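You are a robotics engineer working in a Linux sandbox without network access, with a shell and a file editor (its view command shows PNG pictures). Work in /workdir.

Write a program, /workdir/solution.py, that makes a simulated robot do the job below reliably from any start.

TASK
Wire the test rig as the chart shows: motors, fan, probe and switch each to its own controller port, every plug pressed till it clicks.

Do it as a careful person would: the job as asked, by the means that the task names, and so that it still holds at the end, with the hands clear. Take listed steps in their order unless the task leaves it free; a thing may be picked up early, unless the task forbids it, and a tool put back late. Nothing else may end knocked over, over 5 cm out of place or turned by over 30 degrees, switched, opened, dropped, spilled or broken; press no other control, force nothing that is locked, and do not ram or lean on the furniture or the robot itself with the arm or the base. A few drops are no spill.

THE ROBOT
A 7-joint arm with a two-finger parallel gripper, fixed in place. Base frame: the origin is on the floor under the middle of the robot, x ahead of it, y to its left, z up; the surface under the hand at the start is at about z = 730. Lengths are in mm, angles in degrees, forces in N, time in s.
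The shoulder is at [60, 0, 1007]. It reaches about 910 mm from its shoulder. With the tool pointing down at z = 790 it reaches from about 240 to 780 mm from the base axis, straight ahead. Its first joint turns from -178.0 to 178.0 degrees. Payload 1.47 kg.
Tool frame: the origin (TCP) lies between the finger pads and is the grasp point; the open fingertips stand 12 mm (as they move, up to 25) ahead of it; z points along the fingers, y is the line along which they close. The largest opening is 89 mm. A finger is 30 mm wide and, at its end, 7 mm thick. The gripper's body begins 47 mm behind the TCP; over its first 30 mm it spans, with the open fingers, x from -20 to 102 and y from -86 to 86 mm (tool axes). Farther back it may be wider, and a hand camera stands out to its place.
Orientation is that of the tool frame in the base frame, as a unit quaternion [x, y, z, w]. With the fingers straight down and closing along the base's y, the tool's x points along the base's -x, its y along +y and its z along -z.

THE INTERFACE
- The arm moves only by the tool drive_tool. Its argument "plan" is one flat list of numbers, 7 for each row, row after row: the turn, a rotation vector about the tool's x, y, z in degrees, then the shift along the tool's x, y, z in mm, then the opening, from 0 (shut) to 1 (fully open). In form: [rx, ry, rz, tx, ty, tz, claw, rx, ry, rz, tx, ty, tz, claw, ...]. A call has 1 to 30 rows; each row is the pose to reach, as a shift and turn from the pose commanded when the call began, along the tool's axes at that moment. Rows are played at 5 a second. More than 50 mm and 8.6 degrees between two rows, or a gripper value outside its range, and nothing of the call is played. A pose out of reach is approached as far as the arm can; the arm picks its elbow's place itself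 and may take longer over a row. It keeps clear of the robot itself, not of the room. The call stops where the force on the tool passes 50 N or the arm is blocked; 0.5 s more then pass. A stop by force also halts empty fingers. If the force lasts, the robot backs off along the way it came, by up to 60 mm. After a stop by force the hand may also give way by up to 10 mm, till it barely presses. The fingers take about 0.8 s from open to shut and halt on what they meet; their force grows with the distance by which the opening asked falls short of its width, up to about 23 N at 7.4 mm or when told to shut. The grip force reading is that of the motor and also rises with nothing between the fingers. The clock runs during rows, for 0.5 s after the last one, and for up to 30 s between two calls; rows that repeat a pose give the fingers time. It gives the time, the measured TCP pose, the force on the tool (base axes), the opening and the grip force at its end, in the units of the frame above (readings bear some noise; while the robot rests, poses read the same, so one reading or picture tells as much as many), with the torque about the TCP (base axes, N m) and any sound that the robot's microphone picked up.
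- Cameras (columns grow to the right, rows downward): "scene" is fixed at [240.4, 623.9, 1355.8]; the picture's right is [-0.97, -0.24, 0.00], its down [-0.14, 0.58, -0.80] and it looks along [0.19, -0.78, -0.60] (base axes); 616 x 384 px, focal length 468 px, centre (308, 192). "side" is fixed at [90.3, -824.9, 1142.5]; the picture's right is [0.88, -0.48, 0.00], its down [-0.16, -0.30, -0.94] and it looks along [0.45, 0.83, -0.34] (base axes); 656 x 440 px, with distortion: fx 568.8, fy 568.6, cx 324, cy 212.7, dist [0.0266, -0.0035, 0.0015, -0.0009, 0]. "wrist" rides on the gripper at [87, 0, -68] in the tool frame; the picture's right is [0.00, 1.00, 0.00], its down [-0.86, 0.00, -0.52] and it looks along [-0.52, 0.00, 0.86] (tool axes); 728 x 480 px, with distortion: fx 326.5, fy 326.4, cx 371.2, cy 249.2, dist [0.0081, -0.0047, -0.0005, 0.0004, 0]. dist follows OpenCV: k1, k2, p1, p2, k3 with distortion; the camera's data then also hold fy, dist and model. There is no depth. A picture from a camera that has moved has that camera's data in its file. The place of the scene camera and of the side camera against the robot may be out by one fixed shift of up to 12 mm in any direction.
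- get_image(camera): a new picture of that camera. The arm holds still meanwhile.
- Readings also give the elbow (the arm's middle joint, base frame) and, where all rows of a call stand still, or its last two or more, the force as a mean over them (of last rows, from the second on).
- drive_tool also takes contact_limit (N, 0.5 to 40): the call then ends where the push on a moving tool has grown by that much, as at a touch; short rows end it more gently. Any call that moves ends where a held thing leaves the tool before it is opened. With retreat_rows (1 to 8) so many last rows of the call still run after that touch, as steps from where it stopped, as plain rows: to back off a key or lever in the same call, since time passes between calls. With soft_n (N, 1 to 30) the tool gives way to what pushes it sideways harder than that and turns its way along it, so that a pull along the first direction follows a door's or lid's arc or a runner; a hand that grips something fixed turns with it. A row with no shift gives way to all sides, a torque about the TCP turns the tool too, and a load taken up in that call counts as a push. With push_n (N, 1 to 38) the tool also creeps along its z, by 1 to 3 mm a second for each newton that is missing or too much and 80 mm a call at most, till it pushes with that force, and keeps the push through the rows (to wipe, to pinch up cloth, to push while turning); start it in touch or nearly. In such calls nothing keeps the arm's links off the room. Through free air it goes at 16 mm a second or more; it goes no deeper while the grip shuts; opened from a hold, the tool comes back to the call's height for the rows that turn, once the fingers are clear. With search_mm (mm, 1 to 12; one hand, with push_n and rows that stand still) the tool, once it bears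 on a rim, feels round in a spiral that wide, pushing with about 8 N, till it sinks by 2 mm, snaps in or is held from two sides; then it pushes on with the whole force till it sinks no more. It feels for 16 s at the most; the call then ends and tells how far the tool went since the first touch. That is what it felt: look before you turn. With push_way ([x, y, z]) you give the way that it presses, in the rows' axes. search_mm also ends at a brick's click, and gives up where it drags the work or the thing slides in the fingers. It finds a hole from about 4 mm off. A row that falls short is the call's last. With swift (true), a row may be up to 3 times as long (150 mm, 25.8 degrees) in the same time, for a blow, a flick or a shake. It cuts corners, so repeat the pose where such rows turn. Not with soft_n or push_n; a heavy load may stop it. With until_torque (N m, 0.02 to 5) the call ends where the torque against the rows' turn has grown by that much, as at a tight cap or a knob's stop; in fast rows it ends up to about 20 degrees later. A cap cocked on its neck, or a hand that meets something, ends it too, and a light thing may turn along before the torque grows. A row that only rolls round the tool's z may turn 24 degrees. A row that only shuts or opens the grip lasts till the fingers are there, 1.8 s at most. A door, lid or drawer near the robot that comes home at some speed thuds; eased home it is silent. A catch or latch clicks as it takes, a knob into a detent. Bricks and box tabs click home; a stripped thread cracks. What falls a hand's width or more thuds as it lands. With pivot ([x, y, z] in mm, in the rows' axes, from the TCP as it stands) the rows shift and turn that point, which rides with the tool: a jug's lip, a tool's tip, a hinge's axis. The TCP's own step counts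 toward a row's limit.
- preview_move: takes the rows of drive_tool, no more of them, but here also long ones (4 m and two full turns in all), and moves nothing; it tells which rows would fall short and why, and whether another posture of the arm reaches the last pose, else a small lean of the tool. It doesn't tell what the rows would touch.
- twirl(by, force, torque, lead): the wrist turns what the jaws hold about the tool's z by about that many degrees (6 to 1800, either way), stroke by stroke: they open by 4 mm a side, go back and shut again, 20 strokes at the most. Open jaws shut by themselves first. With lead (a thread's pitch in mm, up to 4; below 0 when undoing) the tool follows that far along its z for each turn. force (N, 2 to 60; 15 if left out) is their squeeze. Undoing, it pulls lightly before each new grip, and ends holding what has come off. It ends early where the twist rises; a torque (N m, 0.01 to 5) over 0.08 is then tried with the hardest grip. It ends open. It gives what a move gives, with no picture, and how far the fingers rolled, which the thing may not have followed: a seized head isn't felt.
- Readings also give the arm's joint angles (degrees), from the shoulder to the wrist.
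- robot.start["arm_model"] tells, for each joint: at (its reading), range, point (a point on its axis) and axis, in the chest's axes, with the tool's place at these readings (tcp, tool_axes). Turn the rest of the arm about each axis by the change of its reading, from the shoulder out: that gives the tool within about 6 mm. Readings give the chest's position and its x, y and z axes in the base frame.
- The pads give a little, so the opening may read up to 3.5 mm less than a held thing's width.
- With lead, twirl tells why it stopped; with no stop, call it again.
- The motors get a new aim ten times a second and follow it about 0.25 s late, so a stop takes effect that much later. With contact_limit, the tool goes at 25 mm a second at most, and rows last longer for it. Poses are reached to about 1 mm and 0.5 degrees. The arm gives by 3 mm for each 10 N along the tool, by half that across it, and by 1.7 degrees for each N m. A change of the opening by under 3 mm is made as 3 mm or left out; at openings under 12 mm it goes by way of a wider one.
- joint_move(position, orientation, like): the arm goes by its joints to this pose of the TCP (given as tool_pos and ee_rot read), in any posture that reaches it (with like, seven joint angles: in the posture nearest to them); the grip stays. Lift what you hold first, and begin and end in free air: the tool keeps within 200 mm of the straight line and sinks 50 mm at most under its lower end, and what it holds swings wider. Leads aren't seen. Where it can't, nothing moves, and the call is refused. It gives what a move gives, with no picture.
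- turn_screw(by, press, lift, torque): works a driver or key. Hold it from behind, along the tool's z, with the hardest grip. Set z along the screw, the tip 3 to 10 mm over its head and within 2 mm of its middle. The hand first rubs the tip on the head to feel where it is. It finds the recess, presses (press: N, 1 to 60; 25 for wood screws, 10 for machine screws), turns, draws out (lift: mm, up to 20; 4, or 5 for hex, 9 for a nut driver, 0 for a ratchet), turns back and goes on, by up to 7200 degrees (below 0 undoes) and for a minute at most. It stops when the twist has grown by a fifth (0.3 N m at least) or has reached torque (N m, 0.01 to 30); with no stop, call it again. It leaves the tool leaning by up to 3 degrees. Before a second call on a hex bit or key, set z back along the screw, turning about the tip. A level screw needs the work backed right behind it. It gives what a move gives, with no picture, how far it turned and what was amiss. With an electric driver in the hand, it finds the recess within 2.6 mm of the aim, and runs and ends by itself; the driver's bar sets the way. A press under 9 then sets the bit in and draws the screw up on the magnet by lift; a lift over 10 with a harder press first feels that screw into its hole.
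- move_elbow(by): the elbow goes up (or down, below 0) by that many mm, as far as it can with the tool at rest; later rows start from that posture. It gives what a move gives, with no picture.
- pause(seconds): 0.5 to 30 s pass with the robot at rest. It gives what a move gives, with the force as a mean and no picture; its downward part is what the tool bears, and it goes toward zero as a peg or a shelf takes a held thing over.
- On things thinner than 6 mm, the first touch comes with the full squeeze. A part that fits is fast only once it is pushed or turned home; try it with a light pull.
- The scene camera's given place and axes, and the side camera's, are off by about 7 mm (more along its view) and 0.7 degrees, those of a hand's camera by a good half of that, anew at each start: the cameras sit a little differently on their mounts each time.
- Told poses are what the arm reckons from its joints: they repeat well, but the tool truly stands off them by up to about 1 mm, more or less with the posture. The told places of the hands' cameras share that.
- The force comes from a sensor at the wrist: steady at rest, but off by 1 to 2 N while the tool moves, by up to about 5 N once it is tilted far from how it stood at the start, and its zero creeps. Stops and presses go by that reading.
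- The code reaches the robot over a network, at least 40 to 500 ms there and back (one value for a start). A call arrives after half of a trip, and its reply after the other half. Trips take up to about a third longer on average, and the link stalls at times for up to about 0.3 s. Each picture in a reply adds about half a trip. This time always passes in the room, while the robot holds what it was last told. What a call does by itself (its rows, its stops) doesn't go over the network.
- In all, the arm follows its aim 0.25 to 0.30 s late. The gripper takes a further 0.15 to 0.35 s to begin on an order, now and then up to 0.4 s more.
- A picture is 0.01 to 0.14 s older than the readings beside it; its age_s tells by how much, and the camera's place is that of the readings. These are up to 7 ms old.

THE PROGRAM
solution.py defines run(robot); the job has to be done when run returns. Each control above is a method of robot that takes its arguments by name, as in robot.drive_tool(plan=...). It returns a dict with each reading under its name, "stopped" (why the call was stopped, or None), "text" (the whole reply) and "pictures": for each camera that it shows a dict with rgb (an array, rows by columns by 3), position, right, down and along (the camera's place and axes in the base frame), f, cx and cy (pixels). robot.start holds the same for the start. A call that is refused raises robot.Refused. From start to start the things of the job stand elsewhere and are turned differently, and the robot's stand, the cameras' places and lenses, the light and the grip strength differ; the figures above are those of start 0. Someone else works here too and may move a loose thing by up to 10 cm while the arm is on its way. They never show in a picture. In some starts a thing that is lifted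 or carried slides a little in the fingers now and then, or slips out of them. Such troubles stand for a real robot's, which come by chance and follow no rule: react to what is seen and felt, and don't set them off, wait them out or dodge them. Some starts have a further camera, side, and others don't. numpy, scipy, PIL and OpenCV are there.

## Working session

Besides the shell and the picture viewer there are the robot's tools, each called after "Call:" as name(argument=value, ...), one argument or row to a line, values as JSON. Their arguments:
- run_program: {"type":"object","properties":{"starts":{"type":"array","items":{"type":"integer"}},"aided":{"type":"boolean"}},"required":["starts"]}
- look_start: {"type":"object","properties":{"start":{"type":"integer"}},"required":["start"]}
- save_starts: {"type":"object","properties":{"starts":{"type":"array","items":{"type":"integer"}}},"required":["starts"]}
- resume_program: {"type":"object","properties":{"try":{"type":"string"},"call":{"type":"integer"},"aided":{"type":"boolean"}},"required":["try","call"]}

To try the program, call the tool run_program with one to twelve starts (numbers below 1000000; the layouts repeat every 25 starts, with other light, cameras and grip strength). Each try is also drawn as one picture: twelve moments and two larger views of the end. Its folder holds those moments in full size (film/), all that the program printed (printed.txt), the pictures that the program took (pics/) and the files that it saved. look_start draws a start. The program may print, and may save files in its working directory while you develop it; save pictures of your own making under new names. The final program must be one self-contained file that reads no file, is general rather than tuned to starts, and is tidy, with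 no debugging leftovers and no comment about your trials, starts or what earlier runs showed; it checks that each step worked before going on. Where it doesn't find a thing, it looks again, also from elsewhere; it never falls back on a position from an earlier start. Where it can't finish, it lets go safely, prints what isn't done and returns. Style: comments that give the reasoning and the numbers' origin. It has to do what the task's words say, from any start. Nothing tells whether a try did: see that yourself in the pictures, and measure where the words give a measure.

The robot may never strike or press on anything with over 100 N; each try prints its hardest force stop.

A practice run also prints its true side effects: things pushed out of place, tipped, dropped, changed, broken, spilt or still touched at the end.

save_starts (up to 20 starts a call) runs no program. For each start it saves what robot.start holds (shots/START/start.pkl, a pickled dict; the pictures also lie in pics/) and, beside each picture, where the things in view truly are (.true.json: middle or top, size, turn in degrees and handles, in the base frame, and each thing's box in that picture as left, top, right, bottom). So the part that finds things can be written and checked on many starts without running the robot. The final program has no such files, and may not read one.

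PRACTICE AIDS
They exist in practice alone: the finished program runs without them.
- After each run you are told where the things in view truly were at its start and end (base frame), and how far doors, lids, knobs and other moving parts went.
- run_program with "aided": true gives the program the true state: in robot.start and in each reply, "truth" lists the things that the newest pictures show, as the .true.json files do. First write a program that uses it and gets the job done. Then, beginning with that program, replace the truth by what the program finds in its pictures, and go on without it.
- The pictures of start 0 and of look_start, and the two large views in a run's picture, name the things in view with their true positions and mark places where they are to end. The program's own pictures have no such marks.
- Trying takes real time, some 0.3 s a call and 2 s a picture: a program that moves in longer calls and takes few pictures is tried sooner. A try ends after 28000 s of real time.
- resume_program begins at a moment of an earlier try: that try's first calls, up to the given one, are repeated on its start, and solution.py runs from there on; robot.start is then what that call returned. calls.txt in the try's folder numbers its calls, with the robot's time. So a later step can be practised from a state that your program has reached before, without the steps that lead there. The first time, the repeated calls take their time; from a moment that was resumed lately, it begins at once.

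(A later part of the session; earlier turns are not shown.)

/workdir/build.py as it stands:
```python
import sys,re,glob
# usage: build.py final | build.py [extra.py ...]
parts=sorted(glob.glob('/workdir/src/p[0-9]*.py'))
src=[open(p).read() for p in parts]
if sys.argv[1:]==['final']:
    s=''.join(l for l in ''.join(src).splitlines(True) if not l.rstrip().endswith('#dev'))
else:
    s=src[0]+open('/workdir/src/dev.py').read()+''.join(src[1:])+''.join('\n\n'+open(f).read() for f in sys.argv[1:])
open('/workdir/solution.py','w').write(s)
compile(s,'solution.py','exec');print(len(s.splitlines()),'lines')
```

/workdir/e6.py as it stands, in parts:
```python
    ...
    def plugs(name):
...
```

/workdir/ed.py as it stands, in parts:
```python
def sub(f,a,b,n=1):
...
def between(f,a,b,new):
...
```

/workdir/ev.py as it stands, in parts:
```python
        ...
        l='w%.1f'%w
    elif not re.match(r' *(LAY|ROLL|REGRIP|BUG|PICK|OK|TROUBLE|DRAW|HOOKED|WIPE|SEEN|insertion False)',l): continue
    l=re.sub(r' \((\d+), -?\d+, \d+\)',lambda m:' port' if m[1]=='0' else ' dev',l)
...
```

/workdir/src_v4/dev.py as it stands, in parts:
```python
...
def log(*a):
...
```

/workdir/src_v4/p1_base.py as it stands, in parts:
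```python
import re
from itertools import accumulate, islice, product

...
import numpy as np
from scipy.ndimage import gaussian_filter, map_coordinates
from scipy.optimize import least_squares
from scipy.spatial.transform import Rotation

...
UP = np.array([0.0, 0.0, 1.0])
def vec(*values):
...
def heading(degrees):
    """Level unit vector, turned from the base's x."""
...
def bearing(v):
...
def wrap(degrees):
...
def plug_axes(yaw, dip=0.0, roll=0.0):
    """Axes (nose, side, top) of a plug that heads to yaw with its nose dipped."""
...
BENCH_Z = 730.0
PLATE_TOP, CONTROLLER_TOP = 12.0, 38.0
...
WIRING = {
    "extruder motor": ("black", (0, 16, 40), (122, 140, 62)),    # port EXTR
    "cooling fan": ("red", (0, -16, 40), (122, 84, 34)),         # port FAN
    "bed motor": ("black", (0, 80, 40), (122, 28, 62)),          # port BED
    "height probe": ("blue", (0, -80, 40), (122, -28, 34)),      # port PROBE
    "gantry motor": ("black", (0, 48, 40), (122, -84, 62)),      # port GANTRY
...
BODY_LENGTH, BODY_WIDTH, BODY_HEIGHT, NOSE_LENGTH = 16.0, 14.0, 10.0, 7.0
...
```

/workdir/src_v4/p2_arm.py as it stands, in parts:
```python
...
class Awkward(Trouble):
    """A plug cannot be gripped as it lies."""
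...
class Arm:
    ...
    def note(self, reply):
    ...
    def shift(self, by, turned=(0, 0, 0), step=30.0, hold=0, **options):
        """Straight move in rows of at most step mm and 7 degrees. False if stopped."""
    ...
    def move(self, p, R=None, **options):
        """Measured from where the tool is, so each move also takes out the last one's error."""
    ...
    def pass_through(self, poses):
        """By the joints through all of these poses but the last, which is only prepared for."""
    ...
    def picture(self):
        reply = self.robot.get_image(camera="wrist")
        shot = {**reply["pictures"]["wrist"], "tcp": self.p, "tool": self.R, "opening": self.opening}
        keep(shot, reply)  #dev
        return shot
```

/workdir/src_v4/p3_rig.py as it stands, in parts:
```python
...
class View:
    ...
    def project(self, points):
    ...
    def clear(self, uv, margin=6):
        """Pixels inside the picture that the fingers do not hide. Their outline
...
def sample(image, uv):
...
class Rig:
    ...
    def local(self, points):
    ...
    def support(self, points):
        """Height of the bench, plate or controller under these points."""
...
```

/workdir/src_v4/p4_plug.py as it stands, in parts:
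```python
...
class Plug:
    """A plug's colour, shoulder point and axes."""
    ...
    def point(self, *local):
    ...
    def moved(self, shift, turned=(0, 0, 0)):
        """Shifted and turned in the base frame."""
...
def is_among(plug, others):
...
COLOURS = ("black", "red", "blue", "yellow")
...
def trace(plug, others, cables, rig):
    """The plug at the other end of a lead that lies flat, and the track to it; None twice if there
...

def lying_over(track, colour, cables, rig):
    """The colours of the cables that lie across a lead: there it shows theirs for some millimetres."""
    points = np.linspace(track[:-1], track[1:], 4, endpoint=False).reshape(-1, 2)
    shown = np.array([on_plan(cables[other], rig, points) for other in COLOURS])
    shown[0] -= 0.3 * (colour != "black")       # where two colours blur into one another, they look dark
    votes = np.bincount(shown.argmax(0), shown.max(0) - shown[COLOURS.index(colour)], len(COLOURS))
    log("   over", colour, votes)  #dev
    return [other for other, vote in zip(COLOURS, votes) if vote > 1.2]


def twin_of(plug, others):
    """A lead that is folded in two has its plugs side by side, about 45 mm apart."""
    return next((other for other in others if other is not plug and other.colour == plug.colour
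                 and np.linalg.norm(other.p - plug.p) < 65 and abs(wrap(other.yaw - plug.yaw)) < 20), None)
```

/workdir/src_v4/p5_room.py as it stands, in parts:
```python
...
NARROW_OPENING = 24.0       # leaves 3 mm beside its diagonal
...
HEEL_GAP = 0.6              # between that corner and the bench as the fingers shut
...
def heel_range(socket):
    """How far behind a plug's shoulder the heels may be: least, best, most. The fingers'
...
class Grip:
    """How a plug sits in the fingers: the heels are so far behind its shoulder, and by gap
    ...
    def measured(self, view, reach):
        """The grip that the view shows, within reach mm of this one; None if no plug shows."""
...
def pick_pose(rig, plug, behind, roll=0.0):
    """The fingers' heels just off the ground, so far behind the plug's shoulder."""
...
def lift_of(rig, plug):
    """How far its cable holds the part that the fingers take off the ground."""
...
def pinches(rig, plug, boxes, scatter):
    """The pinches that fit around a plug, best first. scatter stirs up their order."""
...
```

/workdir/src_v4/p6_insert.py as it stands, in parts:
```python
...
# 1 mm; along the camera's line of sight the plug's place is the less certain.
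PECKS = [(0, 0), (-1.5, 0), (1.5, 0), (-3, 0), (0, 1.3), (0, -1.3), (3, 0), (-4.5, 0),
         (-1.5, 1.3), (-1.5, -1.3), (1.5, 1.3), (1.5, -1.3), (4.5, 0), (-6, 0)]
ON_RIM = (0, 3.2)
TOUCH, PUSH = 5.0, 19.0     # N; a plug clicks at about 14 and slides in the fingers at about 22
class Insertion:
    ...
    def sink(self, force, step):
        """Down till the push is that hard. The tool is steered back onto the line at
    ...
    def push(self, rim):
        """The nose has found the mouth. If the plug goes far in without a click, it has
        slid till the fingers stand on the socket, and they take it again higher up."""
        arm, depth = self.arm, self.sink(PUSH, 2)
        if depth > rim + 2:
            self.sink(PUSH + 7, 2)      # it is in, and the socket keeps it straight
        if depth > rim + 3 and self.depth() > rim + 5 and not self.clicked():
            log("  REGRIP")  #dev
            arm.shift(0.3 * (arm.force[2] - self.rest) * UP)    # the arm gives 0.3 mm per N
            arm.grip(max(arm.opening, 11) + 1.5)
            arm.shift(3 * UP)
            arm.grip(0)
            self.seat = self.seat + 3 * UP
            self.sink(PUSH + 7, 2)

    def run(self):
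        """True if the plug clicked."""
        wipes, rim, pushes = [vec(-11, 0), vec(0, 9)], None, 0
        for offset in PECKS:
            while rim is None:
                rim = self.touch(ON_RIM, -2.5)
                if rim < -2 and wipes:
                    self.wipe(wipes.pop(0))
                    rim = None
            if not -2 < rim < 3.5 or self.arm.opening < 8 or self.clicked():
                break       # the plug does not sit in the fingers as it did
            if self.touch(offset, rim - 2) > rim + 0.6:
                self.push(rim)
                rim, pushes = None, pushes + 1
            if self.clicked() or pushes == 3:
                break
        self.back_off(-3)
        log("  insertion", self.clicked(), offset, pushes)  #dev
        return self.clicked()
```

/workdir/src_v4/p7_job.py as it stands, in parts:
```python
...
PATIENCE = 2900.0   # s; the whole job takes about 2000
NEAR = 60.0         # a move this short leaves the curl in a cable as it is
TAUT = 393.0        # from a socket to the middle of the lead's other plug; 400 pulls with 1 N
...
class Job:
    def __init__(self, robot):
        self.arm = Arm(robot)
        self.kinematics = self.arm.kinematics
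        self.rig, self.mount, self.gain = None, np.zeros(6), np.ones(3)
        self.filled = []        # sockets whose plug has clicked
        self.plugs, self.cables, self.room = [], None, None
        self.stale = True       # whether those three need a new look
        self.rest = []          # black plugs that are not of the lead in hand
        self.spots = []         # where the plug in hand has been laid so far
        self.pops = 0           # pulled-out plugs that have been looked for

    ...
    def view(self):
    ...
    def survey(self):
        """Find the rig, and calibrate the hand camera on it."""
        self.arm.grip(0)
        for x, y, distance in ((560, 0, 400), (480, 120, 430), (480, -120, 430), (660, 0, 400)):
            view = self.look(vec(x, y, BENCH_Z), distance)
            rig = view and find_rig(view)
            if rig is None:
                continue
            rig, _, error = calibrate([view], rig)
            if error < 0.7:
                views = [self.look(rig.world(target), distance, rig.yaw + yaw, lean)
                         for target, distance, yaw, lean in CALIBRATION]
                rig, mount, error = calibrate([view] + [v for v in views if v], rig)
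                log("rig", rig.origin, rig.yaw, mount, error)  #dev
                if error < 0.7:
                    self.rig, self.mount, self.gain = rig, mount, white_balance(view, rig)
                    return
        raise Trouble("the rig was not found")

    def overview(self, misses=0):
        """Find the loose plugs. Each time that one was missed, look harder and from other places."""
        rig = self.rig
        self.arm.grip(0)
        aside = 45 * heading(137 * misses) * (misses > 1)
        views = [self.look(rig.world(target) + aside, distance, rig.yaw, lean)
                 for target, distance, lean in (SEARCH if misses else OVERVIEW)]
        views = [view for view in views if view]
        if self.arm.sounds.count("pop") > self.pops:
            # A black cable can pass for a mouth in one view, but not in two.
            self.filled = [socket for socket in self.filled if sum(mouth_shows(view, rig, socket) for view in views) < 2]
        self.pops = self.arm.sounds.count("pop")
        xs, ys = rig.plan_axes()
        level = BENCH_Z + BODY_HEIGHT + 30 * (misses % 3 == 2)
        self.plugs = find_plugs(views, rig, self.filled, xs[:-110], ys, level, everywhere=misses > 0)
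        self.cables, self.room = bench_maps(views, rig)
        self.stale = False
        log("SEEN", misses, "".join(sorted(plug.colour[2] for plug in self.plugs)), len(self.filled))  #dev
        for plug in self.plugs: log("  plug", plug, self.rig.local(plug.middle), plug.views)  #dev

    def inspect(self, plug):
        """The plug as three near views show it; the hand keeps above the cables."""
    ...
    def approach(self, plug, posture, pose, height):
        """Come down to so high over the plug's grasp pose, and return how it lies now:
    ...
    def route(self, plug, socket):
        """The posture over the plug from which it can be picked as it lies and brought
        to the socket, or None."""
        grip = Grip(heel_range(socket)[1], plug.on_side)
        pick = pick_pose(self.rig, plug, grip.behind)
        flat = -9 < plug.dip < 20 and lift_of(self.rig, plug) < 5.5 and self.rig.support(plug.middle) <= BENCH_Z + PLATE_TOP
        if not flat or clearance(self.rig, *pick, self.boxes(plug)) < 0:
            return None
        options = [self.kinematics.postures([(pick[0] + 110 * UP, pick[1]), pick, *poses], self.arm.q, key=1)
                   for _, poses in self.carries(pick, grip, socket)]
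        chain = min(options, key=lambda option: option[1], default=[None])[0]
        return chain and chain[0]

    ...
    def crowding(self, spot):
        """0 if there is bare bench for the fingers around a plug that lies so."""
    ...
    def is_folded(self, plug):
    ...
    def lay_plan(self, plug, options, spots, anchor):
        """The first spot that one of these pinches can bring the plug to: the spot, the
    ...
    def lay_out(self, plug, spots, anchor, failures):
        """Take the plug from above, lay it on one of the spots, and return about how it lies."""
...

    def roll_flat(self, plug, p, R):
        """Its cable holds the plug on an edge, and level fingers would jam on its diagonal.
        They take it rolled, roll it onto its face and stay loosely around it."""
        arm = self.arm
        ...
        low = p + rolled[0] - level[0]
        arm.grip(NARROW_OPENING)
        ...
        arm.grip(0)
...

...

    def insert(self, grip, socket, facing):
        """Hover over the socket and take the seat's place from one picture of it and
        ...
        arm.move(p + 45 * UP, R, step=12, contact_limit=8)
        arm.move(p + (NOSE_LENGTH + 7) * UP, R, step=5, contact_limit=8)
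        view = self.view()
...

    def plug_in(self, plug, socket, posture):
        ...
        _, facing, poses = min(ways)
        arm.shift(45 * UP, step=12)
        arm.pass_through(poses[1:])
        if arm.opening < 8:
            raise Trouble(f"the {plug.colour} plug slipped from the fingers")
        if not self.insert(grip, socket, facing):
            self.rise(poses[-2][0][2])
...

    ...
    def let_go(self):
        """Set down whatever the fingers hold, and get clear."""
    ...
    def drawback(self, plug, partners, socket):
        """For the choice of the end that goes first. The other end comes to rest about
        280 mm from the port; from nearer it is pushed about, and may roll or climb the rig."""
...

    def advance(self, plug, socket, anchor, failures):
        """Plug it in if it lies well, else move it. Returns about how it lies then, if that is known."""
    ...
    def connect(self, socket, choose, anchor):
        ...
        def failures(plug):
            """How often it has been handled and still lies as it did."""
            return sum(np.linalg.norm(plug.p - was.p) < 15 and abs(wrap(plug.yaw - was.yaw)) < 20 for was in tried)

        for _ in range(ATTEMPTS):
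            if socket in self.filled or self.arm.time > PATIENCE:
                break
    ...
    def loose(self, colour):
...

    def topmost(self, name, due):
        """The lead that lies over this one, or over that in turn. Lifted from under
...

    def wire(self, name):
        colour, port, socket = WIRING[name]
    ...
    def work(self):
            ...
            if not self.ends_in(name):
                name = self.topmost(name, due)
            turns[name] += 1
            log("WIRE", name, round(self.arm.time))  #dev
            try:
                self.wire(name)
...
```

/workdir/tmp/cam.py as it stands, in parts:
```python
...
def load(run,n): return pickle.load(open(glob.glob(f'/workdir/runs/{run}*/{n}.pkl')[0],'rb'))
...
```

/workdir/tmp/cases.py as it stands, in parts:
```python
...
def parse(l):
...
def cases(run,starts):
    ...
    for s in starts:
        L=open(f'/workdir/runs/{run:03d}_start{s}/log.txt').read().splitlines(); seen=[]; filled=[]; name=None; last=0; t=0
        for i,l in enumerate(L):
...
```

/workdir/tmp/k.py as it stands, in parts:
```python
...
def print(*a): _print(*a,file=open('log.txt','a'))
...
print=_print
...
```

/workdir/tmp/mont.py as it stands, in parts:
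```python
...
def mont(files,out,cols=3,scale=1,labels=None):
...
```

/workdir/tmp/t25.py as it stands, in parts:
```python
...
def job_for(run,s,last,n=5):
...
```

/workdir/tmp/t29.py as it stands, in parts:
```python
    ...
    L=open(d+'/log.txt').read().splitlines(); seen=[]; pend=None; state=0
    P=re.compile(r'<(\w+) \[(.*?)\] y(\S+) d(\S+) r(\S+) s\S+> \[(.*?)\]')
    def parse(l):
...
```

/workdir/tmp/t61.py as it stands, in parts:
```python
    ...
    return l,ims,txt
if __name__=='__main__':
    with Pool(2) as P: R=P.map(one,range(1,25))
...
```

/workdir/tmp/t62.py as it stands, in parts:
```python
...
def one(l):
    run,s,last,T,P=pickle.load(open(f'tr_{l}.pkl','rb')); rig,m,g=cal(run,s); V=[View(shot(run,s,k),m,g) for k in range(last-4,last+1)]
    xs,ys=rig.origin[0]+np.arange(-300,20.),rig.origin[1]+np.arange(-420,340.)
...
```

View /workdir/tmp/a.png

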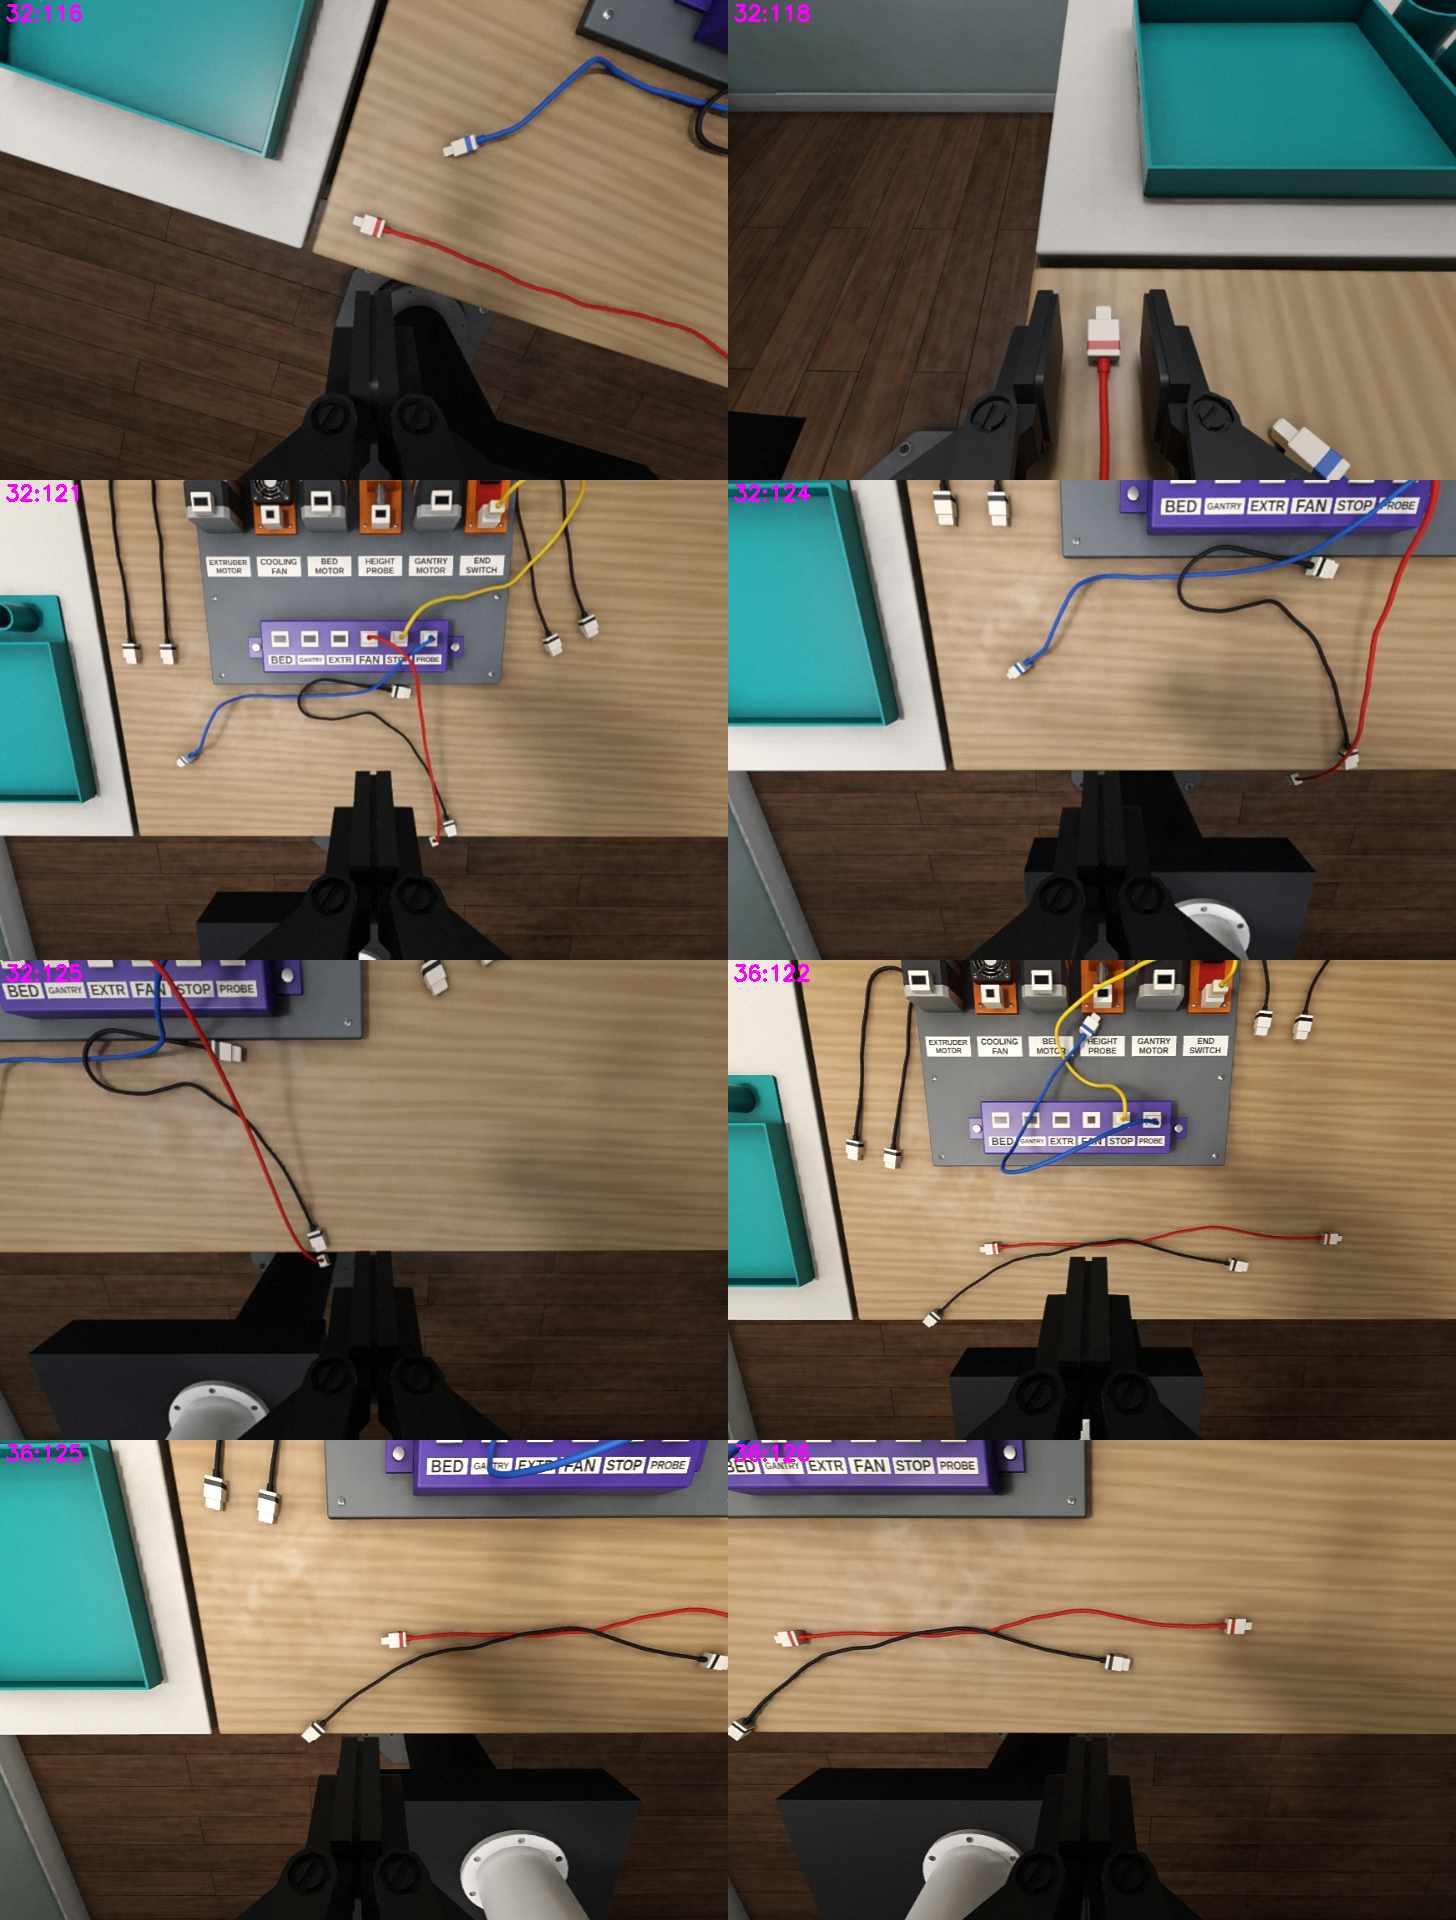

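```bash
cd /workdir/tmp && cat > t63.py <<'E'
from cases import *
out=[]
for d in sorted(glob.glob('/workdir/runs/02[13]_start*')):
    seen=[]; pend=None; L=open(d+'/log.txt').read().splitlines(); moved=False
    def loc(l): return np.array(re.search(r'> \[(.*?)\]',l)[1].split(),float)
    for i,l in enumerate(L):
        if l.startswith('SEEN'):
            new=[]; k=i+1
            while k<len(L) and L[k].startswith('  plug'): new.append((parse(L[k]).colour,loc(L[k]),parse(L[k]))); k+=1
            if pend and pend[0]!='black':
                e=[n for n in new if n[0]==pend[0]]; out.append((d[-11:],*pend,e[0] if len(e)==1 else None))
            pend=None; seen=new; moved=False
        if l.startswith('LAY'): moved=True
        if l.startswith('PICK'): pk=(parse(l).colour,loc(l))
        if l.startswith('SEATED (0,'):
            port=eval(l[7:l.index(')')+1]); o=[s for s in seen if s[0]==pk[0]]
            if len(o)==2 and not moved: far=max(o,key=lambda s:np.linalg.norm(s[1]-pk[1])); pend=(pk[0],pk[1],far[1],port)
rows=[]
for d,c,pk,far,port,e in out:
    v=far[:2]-port[:2]; b=np.degrees(np.arctan2(abs(v[1]),-v[0]))
    w=None if e is None else e[1][:2]-port[:2]
    rows.append((b,f"{c[:3]} r{np.hypot(*v):.0f} b{b:.0f} -> "+('LOST' if e is None else f"r{np.hypot(*w):.0f} b{np.degrees(np.arctan2(abs(w[1]),-w[0])):.0f} x{w[0]:.0f} d{e[2].dip:.0f} t{e[2].tipped:.0f}{'S'*int(e[2].on_side)}")))
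print(' | '.join(r for _,r in sorted(rows)))
E
python t63.py
```

```text
red r274 b43 -> r288 b46 x-200 d1 t2 | red r289 b43 -> r289 b43 x-211 d6 t-7 | red r300 b44 -> r298 b46 x-208 d1 t2 | yel r182 b46 -> r217 b54 x-128 d5 t-1S | red r305 b46 -> r303 b47 x-208 d1 t1 | yel r140 b47 -> r182 b62 x-86 d8 t-8 | yel r228 b47 -> r236 b49 x-155 d1 t-4 | yel r333 b47 -> r321 b43 x-236 d3 t-13 | yel r280 b52 -> r269 b51 x-168 d3 t-2 | red r335 b53 -> r275 b57 x-152 d3 t-12S | red r354 b54 -> r302 b56 x-169 d2 t0 | yel r370 b54 -> r321 b50 x-206 d3 t1 | yel r244 b56 -> r275 b57 x-151 d7 t0 | yel r217 b57 -> r248 b59 x-129 d1 t1 | yel r306 b58 -> r229 b59 x-116 d3 t-20S | blu r180 b60 -> r218 b65 x-92 d1 t2S | red r255 b62 -> r252 b58 x-132 d1 t2S | yel r337 b63 -> r303 b65 x-129 d3 t1 | yel r310 b64 -> r306 b64 x-132 d3 t0 | red r328 b64 -> r310 b66 x-126 d2 t4 | yel r245 b65 -> r262 b66 x-104 d2 t1 | blu r233 b66 -> r282 b64 x-124 d3 t-4 | blu r243 b67 -> r283 b64 x-123 d2 t1 | blu r264 b68 -> r278 b67 x-107 d11 t-1 | blu r240 b69 -> r240 b69 x-88 d2 t-1 | blu r254 b69 -> r277 b67 x-107 d10 t0 | blu r234 b69 -> r286 b69 x-104 d3 t0 | blu r170 b69 -> r214 b73 x-64 d-0 t19S | blu r234 b69 -> r286 b67 x-113 d1 t-1 | blu r266 b69 -> r269 b69 x-97 d2 t0 | blu r236 b70 -> r287 b67 x-111 d4 t-1 | blu r229 b70 -> r234 b70 x-80 d1 t0 | blu r253 b70 -> r287 b68 x-107 d6 t-2 | blu r266 b71 -> r292 b68 x-108 d6 t-1 | blu r254 b72 -> r294 b69 x-106 d4 t-1 | blu r286 b74 -> r300 b73 x-87 d1 t1
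```

```bash
cd /workdir && for s in 26 27 28 29 30 31 32 33 34 35 36 37; do python ev.py 23 $s | tr '|' '\n' | grep -E "ROLL|r-?[234][0-9] " | head -4 | sed "s/^/$s/" | cut -c1-70; done; cat ed.py
```

```text
26 1362 p145 PICK bla y-109 d8 r20 [-232 -25 7] port 
26 1383 p147  ROLL 24 early 0.1 open 14.1 
26 1403 p148  ROLL 24 early -0.1 open 14.1 
26 1426 p149  ROLL 24 early -0.0 open 14.1 
27 602 p91 LAY blu y27 d2 r-25 [19 111 48] -> 127 [-185 168 5] 
27 1879 p310 LAY yel y-131 d18 r-22 [-151 -332 9] -> -111 [-147 -317 5
27 1927 p315 LAY yel y-134 d18 r-35 [-154 -329 9] along -12 op 30 -> -
27 1975 p320 LAY yel y-133 d19 r-38 [-153 -326 9] along -3 op 30 -> -1
28 1843 p210 PICK bla y-112 r28 [-190 -193 6] dev 
28 1863 p212  ROLL -50 early 2.5 open 12.0 
29 1664 p168 PICK bla y-106 d1 r45 [-173 -216 7] dev 
29 1692 p170  ROLL -45 early -0.7 open 10.0 
29 2084 p209  ROLL 10 early -1.0 open 16.6 
29 2112 p212 LAY bla y-116 d2 r25 [-190 -166 7] along -3 op 30 -> -95 
31 967 p91 PICK red y-86 d-7 r-24 [-118 -185 7] dev 
31 990 p93  ROLL -22 early -1.0 open 14.0 
31 1118 p111 LAY red y62 d-23 r-28 [-127 -218 10] -> -115 [-126 -292 5
31 1180 p116 LAY red y-118 d25 r48 [-106 -348 10] along -15 op 30 -> -
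32 926 p86 LAY blu y-167 d25 r24 [-207 -223 11] -> 127 [-185 168 5] 
32 1120 p101 LAY blu y121 d25 r-20 [-107 241 9] -> 128 [-145 218 5] 
32 1172 p106 LAY blu y128 d28 r-26 [-148 218 10] -> 148 [-143 220 5] 
33 1341 p167 PICK bla y-113 d3 r20 [-190 -192 7] dev 
33 1366 p169  ROLL 19 early -1.4 open 14.1 
33 1466 p186  ROLL -35 early -0.5 open 9.9 
33 1483 p187  ROLL -35 early -1.3 open 9.9 
34 1518 p170 LAY bla y-119 r-40 [-155 -214 7] -> -133 [-204 -169 5] 
34 1592 p175 LAY bla y-136 r-39 [-204 -168 7] -> 136 [-204 244 5] 
34 1699 p182  ROLL -16 early 0.4 open 14.0 
35 1789 p216 PICK bla y-111 d1 r22 [-190 -167 7] dev 
35 1816 p218  ROLL 0 early -0.1 open 17.5 
35 1840 p221 LAY bla y-110 r31 [-193 -171 7] along -3 op 30 -> -89 [-1
35 1881 p226 LAY bla y-107 r46 [-193 -172 8] -> -118 [-66 -217 5] 
36 2775 p381 PICK bla y-117 d-1 r22 [-189 -169 6] dev 
36 2800 p383  ROLL 18 early -0.4 open 13.9 
37 1180 p119 LAY red y-27 d36 r29 [-100 -264 10] -> -141 [-223 -195 5]
37 1370 p131 LAY red y-55 d37 r36 [-218 -192 10] -> 123 [-165 243 5] 
37 1447 p141 LAY red y9 d5 r46 [-45 45 41] -> -129 [-205 -268 5] 
37 1643 p172 LAY red y-176 d-18 r22 [-181 -260 8] -> -103 [-68 -317 5]
def sub(f,a,b,n=1):
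    p='/workdir/src/'+f+'.py'
    import glob; p=glob.glob('/workdir/src/'+f+'*.py')[0]
    s=open(p).read(); assert s.count(a)>=1,(f,a[:60]); assert n==0 or s.count(a)==n,(f,a[:60],s.count(a))
    open(p,'w').write(s.replace(a,b))
def between(f,a,b,new):
    import glob; p=glob.glob('/workdir/src/'+f+'*.py')[0]
    s=open(p).read(); i=s.index(a); j=s.index(b,i) if b else len(s)
    open(p,'w').write(s[:i]+new+s[j:])
```

```bash
cd /workdir && cat > /tmp/e.py <<'E'
import sys; sys.path.insert(0,'/workdir')
from ed import *
sub('p1','from itertools import accumulate, islice, product','from itertools import accumulate, combinations, islice, permutations, product')
sub('p1','from scipy.ndimage import gaussian_filter, map_coordinates','from scipy.ndimage import gaussian_filter, label, map_coordinates')
sub('p1','from scipy.spatial.transform','from scipy.spatial.distance import cdist\nfrom scipy.spatial.transform')
sub('p2','''        reply = self.robot.get_image(camera="wrist")
''','''        reply = self.robot.get_image(camera="wrist")
        self.note(reply)
''')
# ---- crossings
between('p4','def lying_over(','def twin_of(','''class Lead:
    """A lead that lies flat: its plugs, and its line from nose to nose in steps of 1 mm."""

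    def __init__(self, plugs, track):
        self.colour, self.plugs = plugs[0].colour, plugs
        first, last = (plug.p[:2] + np.outer(np.arange(NOSE_LENGTH, -22, -1), plug.axes[:2, 0]) for plug in plugs)
        cable = np.linspace(track[:-1], track[1:], 4, endpoint=False, axis=1).reshape(-1, 2)
        self.line = np.vstack([first, cable, last[::-1]])

    def breaks(self, view):
        """The cable's colour in the view, and how far each step of the line is from showing
        it; nan where the view does not reach. The plugs count as unbroken."""
        way = gaussian_filter(np.gradient(self.line, axis=0), (3, 0))
        aside = way[:, ::-1] * (1, -1) / np.linalg.norm(way, axis=1)[:, None]
        strip = self.line[:, None] + aside[:, None] * np.linspace(-3.5, 3.5, 11)[:, None]
        uv = view.project(np.dstack([strip, np.full(strip.shape[:2], BENCH_Z + 3.5)]))
        rgb, seen = sample(view.rgb, uv), view.clear(uv, 2).all(1)
        # Every cable is darker than the wood in one channel at least.
        cores = rgb[np.arange(len(rgb)), rgb.min(2).argmin(1)]
        own = np.median(cores[seen] if seen.any() else cores, 0)
        off = np.linalg.norm(rgb - own, axis=2).min(1)
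        off[:26] = off[-26:] = 0
        return own, np.where(seen, off, np.nan)

    def is_crossed_by(self, start, yaw, length):
        along, aside = ((self.line - start) @ plug_axes(yaw)[:2, :2]).T
        return ((aside[1:] * aside[:-1] <= 0) & (along[1:] > 0) & (along[1:] < length)).any()


def crossings(views, leads):
    """Where two leads cross: their colours, the upper first, each with the step on its line.
    The lower one's colour breaks off there; side by side, neither does."""
    found, breaks = [], {lead: [lead.breaks(view) for view in views] for lead in leads}
    for a, b in combinations(leads, 2):
        zones, count = label(cdist(a.line, b.line) < 4.5)
        for i, j in (np.nonzero(zones == zone + 1) for zone in range(count)):
            votes = np.array([(off_b[j].max() - off_a[i].max()) / np.linalg.norm(own_a - own_b)
                              for (own_a, off_a), (own_b, off_b) in zip(breaks[a], breaks[b])])
            vote = np.nansum(votes) / max(1, np.isfinite(votes).sum())
            if abs(vote) > 0.25:
                found.append([(a.colour, int(i.mean())), (b.colour, int(j.mean()))][::1 if vote > 0 else -1])
    log("OVER", found)  #dev
    return found


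def weave(pairs):
    """Of these pairs of an upper and a lower colour, how many even the best order goes against."""
    return min(sum(order.index(upper) > order.index(lower) for upper, lower in pairs) for order in permutations(COLOURS))


''')
# ---- insertion
between('p6','        """The nose has found the mouth.','    def run(self):','''        """The nose has found the mouth. Once it is in, the socket keeps it straight."""
        if self.sink(PUSH, 2) > rim + 2:
            self.sink(PUSH + 7, 2)

''')
sub('p6','''PECKS = [(0, 0), (-1.5, 0), (1.5, 0), (-3, 0), (0, 1.3), (0, -1.3), (3, 0), (-4.5, 0),
         (-1.5, 1.3), (-1.5, -1.3), (1.5, 1.3), (1.5, -1.3), (4.5, 0), (-6, 0)]''','''PECKS = [(-0.3, 0), (-1.8, 0), (1.2, 0), (-3.3, 0), (-0.3, 1.3), (-0.3, -1.3), (2.7, 0), (-4.8, 0),
         (-1.8, 1.3), (-1.8, -1.3), (1.2, 1.3), (1.2, -1.3), (4.2, 0), (-6.3, 0)]''')
# ---- job
sub('p7','if error < 0.7:\n                    self.rig','if error < 0.5:\n                    self.rig')
sub('p7','self.plugs, self.cables, self.room = [], None, None\n        self.stale = True       # whether those three need a new look','self.views, self.plugs, self.cables, self.room = [], [], None, None\n        self.stale = True       # whether those need a new look')
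sub('p7','        self.pops = 0 ','        self.lifted = []        # plugs that have been lifted out of a weave, as they lay\n        self.pops = 0 ')
sub('p7','        views = [view for view in views if view]\n        if self.arm.sounds','        self.views = views = [view for view in views if view]\n        if self.arm.sounds')
sub('p7','''        flat = -9 < plug.dip < 20 and lift_of(self.rig, plug) < 5.5 and self.rig.support(plug.middle) <= BENCH_Z + PLATE_TOP
        if not flat or clearance''','''        # A plug that rests on its nose has its back 0.25 mm higher for each degree.
        low = lift_of(self.rig, plug) < 5.5 + 0.25 * max(plug.dip, 0) and self.rig.support(plug.middle) <= BENCH_Z + PLATE_TOP
        if not low or abs(plug.dip) > 36 or clearance''')
between('p7','    def roll_flat(','    def insert(','''    def bed(self, p, R, ground):
        """Press the gripped plug on the ground till the heels are down too. It turns onto
        its face in the fingers at about 12 N, and then slides in them at about 22."""
        arm = self.arm
        arm.move(vec(*p[:2], arm.p[2] + 1), R, step=2, hold=1)
        free, shut = arm.force[2], arm.opening
        for _ in range(14):
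            if arm.p[2] < ground + HEEL_GAP + 0.3 or arm.force[2] - free > 32:
                break
            arm.move(vec(*p[:2], arm.p[2] - 1.8), R, hold=1)
        gap = max(HEEL_GAP, arm.p[2] - ground)
        log("  BED gap %.1f force %.0f open %.1f -> %.1f" % (arm.p[2] - ground, arm.force[2] - free, shut, arm.opening))  #dev
        arm.shift((0.2 * (arm.force[2] - free) + 1) * UP, hold=1)      # the arm gives 0.2 mm per N
        return gap

    def close_on(self, plug, behind, roll):
        """Shut the fingers on the plug, rolled by so much, and leave it flat between level fingers."""
        arm = self.arm
        (p, R), (low, rolled) = (pick_pose(self.rig, plug, behind, by) for by in (0, roll))
        if roll:
            arm.grip(NARROW_OPENING)
        arm.move(low + 6 * UP, rolled, step=5, contact_limit=6)
        arm.move(low - 4 * UP, rolled, step=1.5, contact_limit=3)
        early = arm.p[2] - low[2]
        if early > 1.5:
            raise Awkward(f"something lies under the fingers beside the {plug.colour} plug")
        # A plug that its cable holds askew is gripped higher, which leaves a way to press it flat.
        askew = roll or abs(plug.dip) > 6 or lift_of(self.rig, plug) > 2
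        high = max(lift_of(self.rig, plug), 2.5) if askew else 0
        arm.shift((HEEL_GAP + max(0, high - (low - p)[2])) * UP)
        arm.grip(0)
        log("  grip early %.1f high %.1f roll %.0f open %.1f" % (early, high, roll, arm.opening))  #dev
        gap = self.bed(p, R, p[2] + (-HEEL_GAP if roll else early)) if askew and 8 < arm.opening < 18.5 else HEEL_GAP
        return Grip(behind, arm.opening < (BODY_WIDTH + BODY_HEIGHT) / 2, gap)

    def pick(self, plug, socket, posture):
        """Grip the plug so that it can go into the socket."""
        arm, (least, best, most) = self.arm, heel_range(socket)
        # Level pads jam on a plug that is rolled by 18 to 52 degrees, so they roll with it.
        jams = abs(plug.tipped) > (34 if plug.on_side else 14)
        rolls = [0][jams:] + [way * np.copysign(16, plug.tipped) for way in (1, -1)]
        plug = self.approach(plug, posture, lambda found: pick_pose(self.rig, found, best), 18)
        for _ in range(5):
            grip = self.close_on(plug, best, rolls[0])
            if abs(arm.opening - grip.width) < 0.8:
                grip = grip.measured(self.view(), 12)
                if grip is None:
                    raise Awkward(f"the {plug.colour} plug does not show between the fingers")
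                if least < grip.behind < most:
                    return grip
                plug = plug.moved((grip.behind - best) * heading(plug.yaw))
            elif BODY_HEIGHT < arm.opening < 18.5 and len(rolls) > 1:
                rolls.pop(0)
            else:
                raise Awkward(f"the fingers did not shut on the {plug.colour} plug's sides")
            arm.grip(NARROW_OPENING)
        raise Awkward(f"got no good grip on the {plug.colour} plug")

''')
sub('p7','arm.move(p + (NOSE_LENGTH + 7) * UP, R, step=5, contact_limit=8)','arm.move(p + (NOSE_LENGTH + 7) * UP, R, step=5, contact_limit=8, hold=2)')
sub('p7','''        arm.shift(45 * UP, step=12)
        arm.pass_through(poses[1:])
''','''        # A raised nose cannot be pressed down. Swung nose down and put back, the plug
        # has its cable bent the other way.
        raised = plug.dip < -11
        poses = poses[:5] if raised else poses
        arm.shift(45 * UP, step=12)
        arm.pass_through(poses[1:])
''')
sub('p7','        if not self.insert(grip, socket, facing):','        if raised or not self.insert(grip, socket, facing):')
between('p7','        """For the choice of the end that goes first.','    def advance(','''        """For the choice of the end that goes first. The other end keeps its bearing from the
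        port and comes to rest up to 310 mm away, which may be past the bench's edge. From
        nearer than 270 it is pushed about, and may roll or climb the rig."""
        if self.is_folded(plug):
            return abs(self.rig.local(plug.p)[1]) / 30      # the inner plug draws the lead open
        cost = float(self.route(plug, socket) is None)
        for x, y, _ in (self.rig.local(other.p) - socket for other in partners if other is not plug):
            reach = np.hypot(x, y)
            cost += max((270 - reach) / 50, (reach - 330) / 150, 0) + 3 * (310 * x / reach < FRONT)
        return cost

''')
sub('p7','NEAR = 60.0 ','FRONT = -240.0      # in the rig\'s frame, 30 mm short of the bench\'s edge\nNEAR = 60.0 ')
sub('p7','''            return sum(np.linalg.norm(plug.p - was.p) < 15 and abs(wrap(plug.yaw - was.yaw)) < 20 for was in tried)''',
'''            return sum(np.linalg.norm(plug.p - was.p) < 15 and abs(wrap(plug.yaw - was.yaw)) < 20
                       and abs(plug.dip - was.dip) < 12 for was in tried)''')
sub('p7','if socket in self.filled or self.arm.time > PATIENCE:','if socket in self.filled or misses > 4 or self.arm.time > PATIENCE:')
between('p7','    def topmost(','    def wire(','''    def stretched_leads(self):
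        """The loose leads in front of the rig, one of each colour."""
        leads = {}
        for plug in self.plugs:
            if plug.colour not in leads and not self.is_folded(plug):
                end, track = trace(plug, self.loose(plug.colour), self.cables, self.rig)
                if end:
                    leads[plug.colour] = Lead((plug, end), track)
        return list(leads.values())

    def ways_apart(self, lead, end, leads, crossed):
        """Spots to which this end of a lead can be lifted so that the weave gets less, each with its
        cost. It swings about a point between the last lead that it lies on and the first over it."""
        plug, line = lead.plugs[end], lead.line[::1 - 2 * end]
        over, under = ([abs(end * len(line) - step) for colour, step in side if colour == lead.colour] for side in zip(*crossed))
        passed = [step for step in over if step < min(under, default=0)]
        if not passed:
            return
        free = (max(passed) + min(under)) // 2
        pairs = [(upper, lower, abs(end * len(line) - step)) for (upper, step), (lower, _) in crossed]
        kept = [(upper, lower) for upper, lower, step in pairs if upper != lead.colour or step > free]
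        for by in range(-80, 81, 10):
            yaw = bearing(plug.p[:2] - line[free]) + by
            # The cable is stiff and does not lie quite straight: 10 degrees to spare.
            left = weave(kept + [(lead.colour, other.colour) for other in leads if other is not lead and any(
                other.is_crossed_by(line[free], yaw + play, free + 15) for play in (-10, 0, 10))])
            spot = Plug(plug.colour, vec(*line[free], BENCH_Z + BODY_HEIGHT / 2) + free * heading(yaw), plug_axes(yaw))
            x, y, _ = self.rig.local(spot.p)
            if left < weave([pair[:2] for pair in pairs]) and FRONT < x < -70 and -350 < y < 280:
                yield 10 * left + abs(by) / 40 + self.crowding(spot) / 2 + 8 * sum(is_among(plug, [was]) for was in self.lifted), spot

    def unweave(self, leads, crossed):
        """Where leads lie over one another in a ring, lift one end out of it. False if none will do."""
        ways = [(sorted(self.ways_apart(lead, end, leads, crossed), key=lambda way: way[0]), lead.plugs[end])
                for lead in leads for end in (0, 1)]
        spots, plug = min(ways, key=lambda way: way[0][0][0] if way[0] else np.inf)
        if not spots or len(self.lifted) > 5:
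            return False
        log("UNWEAVE", plug.colour, [round(cost, 1) for cost, _ in spots[:3]])  #dev
        self.lifted.append(plug)
        self.stale = True
        try:
            self.lay_out(self.inspect(plug), (spot for _, spot in spots), None, 0)
        except Trouble as trouble:
            log("TROUBLE", trouble)  #dev
            self.let_go()
        return True

    def topmost(self, name, due):
        """The lead that lies over this one, or over that in turn; None if leads had to be moved
        first. Lifted from under another, a lead would carry it onto the rig."""
        leads = self.stretched_leads()
        crossed, passed = crossings(self.views, leads), []
        while True:
            passed.append(WIRING[name][0])
            over = [upper for (upper, _), (lower, _) in crossed if lower == passed[-1]]
            higher = [other for other in due if WIRING[other][0] in over and WIRING[other][0] not in passed]
            if not higher:
                return None if over and self.unweave(leads, crossed) else name
            name = higher[0]

''')
sub('p7','''                name = self.topmost(name, due)
''','''                name = self.topmost(name, due)
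                if name is None:
                    continue
''')
E
python /tmp/e.py && sed -i 's/(LAY|ROLL|REGRIP|BUG/(LAY|BED|UNWEAVE|BUG/' ev.py && python build.py && cat > tmp/t64.py <<'E'
from cases import *
def one(l):
    run,s,last,T,P=pickle.load(open(f'tr_{l}.pkl','rb')); j=job_for(run,s,last); j.views=j.V; t=time.process_time()
    leads=j.stretched_leads(); cr=crossings(j.views,leads); t=time.process_time()-t
    txt=f"{l} {t:.1f}s "+' '.join(f'{u[0][:3]}>{d[0][:3]}' for u,d in cr); w=weave([(u[0],d[0]) for u,d in cr]); im=None
    if w:
        rig=j.rig; im=np.full((340,760,3),255,np.uint8); px=lambda p:np.int32(np.c_[340-(np.atleast_2d(p)[:,1]-rig.origin[1]),20-(np.atleast_2d(p)[:,0]-rig.origin[0])])
        col=dict(black=(0,0,0),red=(255,0,0),blue=(0,0,255),yellow=(220,200,0))
        for L in leads: cv2.polylines(im,[px(L.line)],False,col[L.colour],2)
        for u,d in cr: cv2.circle(im,tuple(map(int,px([L for L in leads if L.colour==u[0]][0].line[u[1]])[0])),5,col[u[0]],-1)
        ws=[(sorted(j.ways_apart(L,e,leads,cr),key=lambda w:w[0]),L.plugs[e]) for L in leads for e in (0,1)]
        for sp,pl in sorted([w for w in ws if w[0]],key=lambda w:w[0][0][0]):
            c,spot=sp[0]; cv2.arrowedLine(im,tuple(map(int,px(pl.p)[0])),tuple(map(int,px(spot.p)[0])),col[pl.colour],1); cv2.line(im,tuple(map(int,px(spot.p)[0])),tuple(map(int,px(spot.point(-40,0,0))[0])),col[pl.colour],2)
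            cv2.putText(im,'%.1f'%c,tuple(map(int,px(spot.p)[0])),0,.5,(255,0,255),1)
            try: j.lay_plan(pl,j.pinches(pl,0),(x for _,x in sp),None); ok='ok'
            except Awkward: ok='NOPLAN'
            txt+=f' [{pl.colour[:3]} {c:.1f} {ok}]'
        cv2.putText(im,f'{l} w{w}',(5,20),0,.7,(255,0,255),2)
    return txt,im
if __name__=='__main__':
    with Pool(2) as P: R=P.map(one,range(1,25))
    for t,im in R: print(t)
    mont([im for t,im in R if im is not None],'a.png',cols=2)
E
cd tmp && python t64.py
```

```text
1907 lines
1 0.9s yel>bla
2 0.7s blu>bla bla>yel yel>blu
3 0.6s yel>bla yel>bla bla>yel [bla 2.4 ok] [yel 3.2 ok]
4 0.5s 
5 0.5s yel>bla
6 0.6s bla>yel red>yel bla>red red>bla [bla 2.3 ok] [red 3.3 ok]
7 0.5s yel>blu bla>blu
8 0.6s red>bla bla>red red>blu red>yel yel>red [red 12.4 ok] [bla 13.2 ok]
9 0.6s 
10 0.5s 
11 0.6s yel>bla yel>bla yel>red
12 0.6s bla>red red>bla [bla 2.0 ok]
13 0.6s blu>yel
14 0.8s bla>yel bla>red bla>red
15 0.5s bla>red yel>blu
16 0.5s bla>blu yel>bla blu>yel [yel 4.0 ok]
17 0.5s blu>yel
18 0.8s 
19 0.6s yel>blu blu>yel [blu 1.0 ok] [yel 1.4 ok]
20 0.5s 
21 0.6s 
22 0.5s yel>bla blu>bla
23 0.5s yel>bla red>yel red>yel red>yel
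24 0.8s 
```

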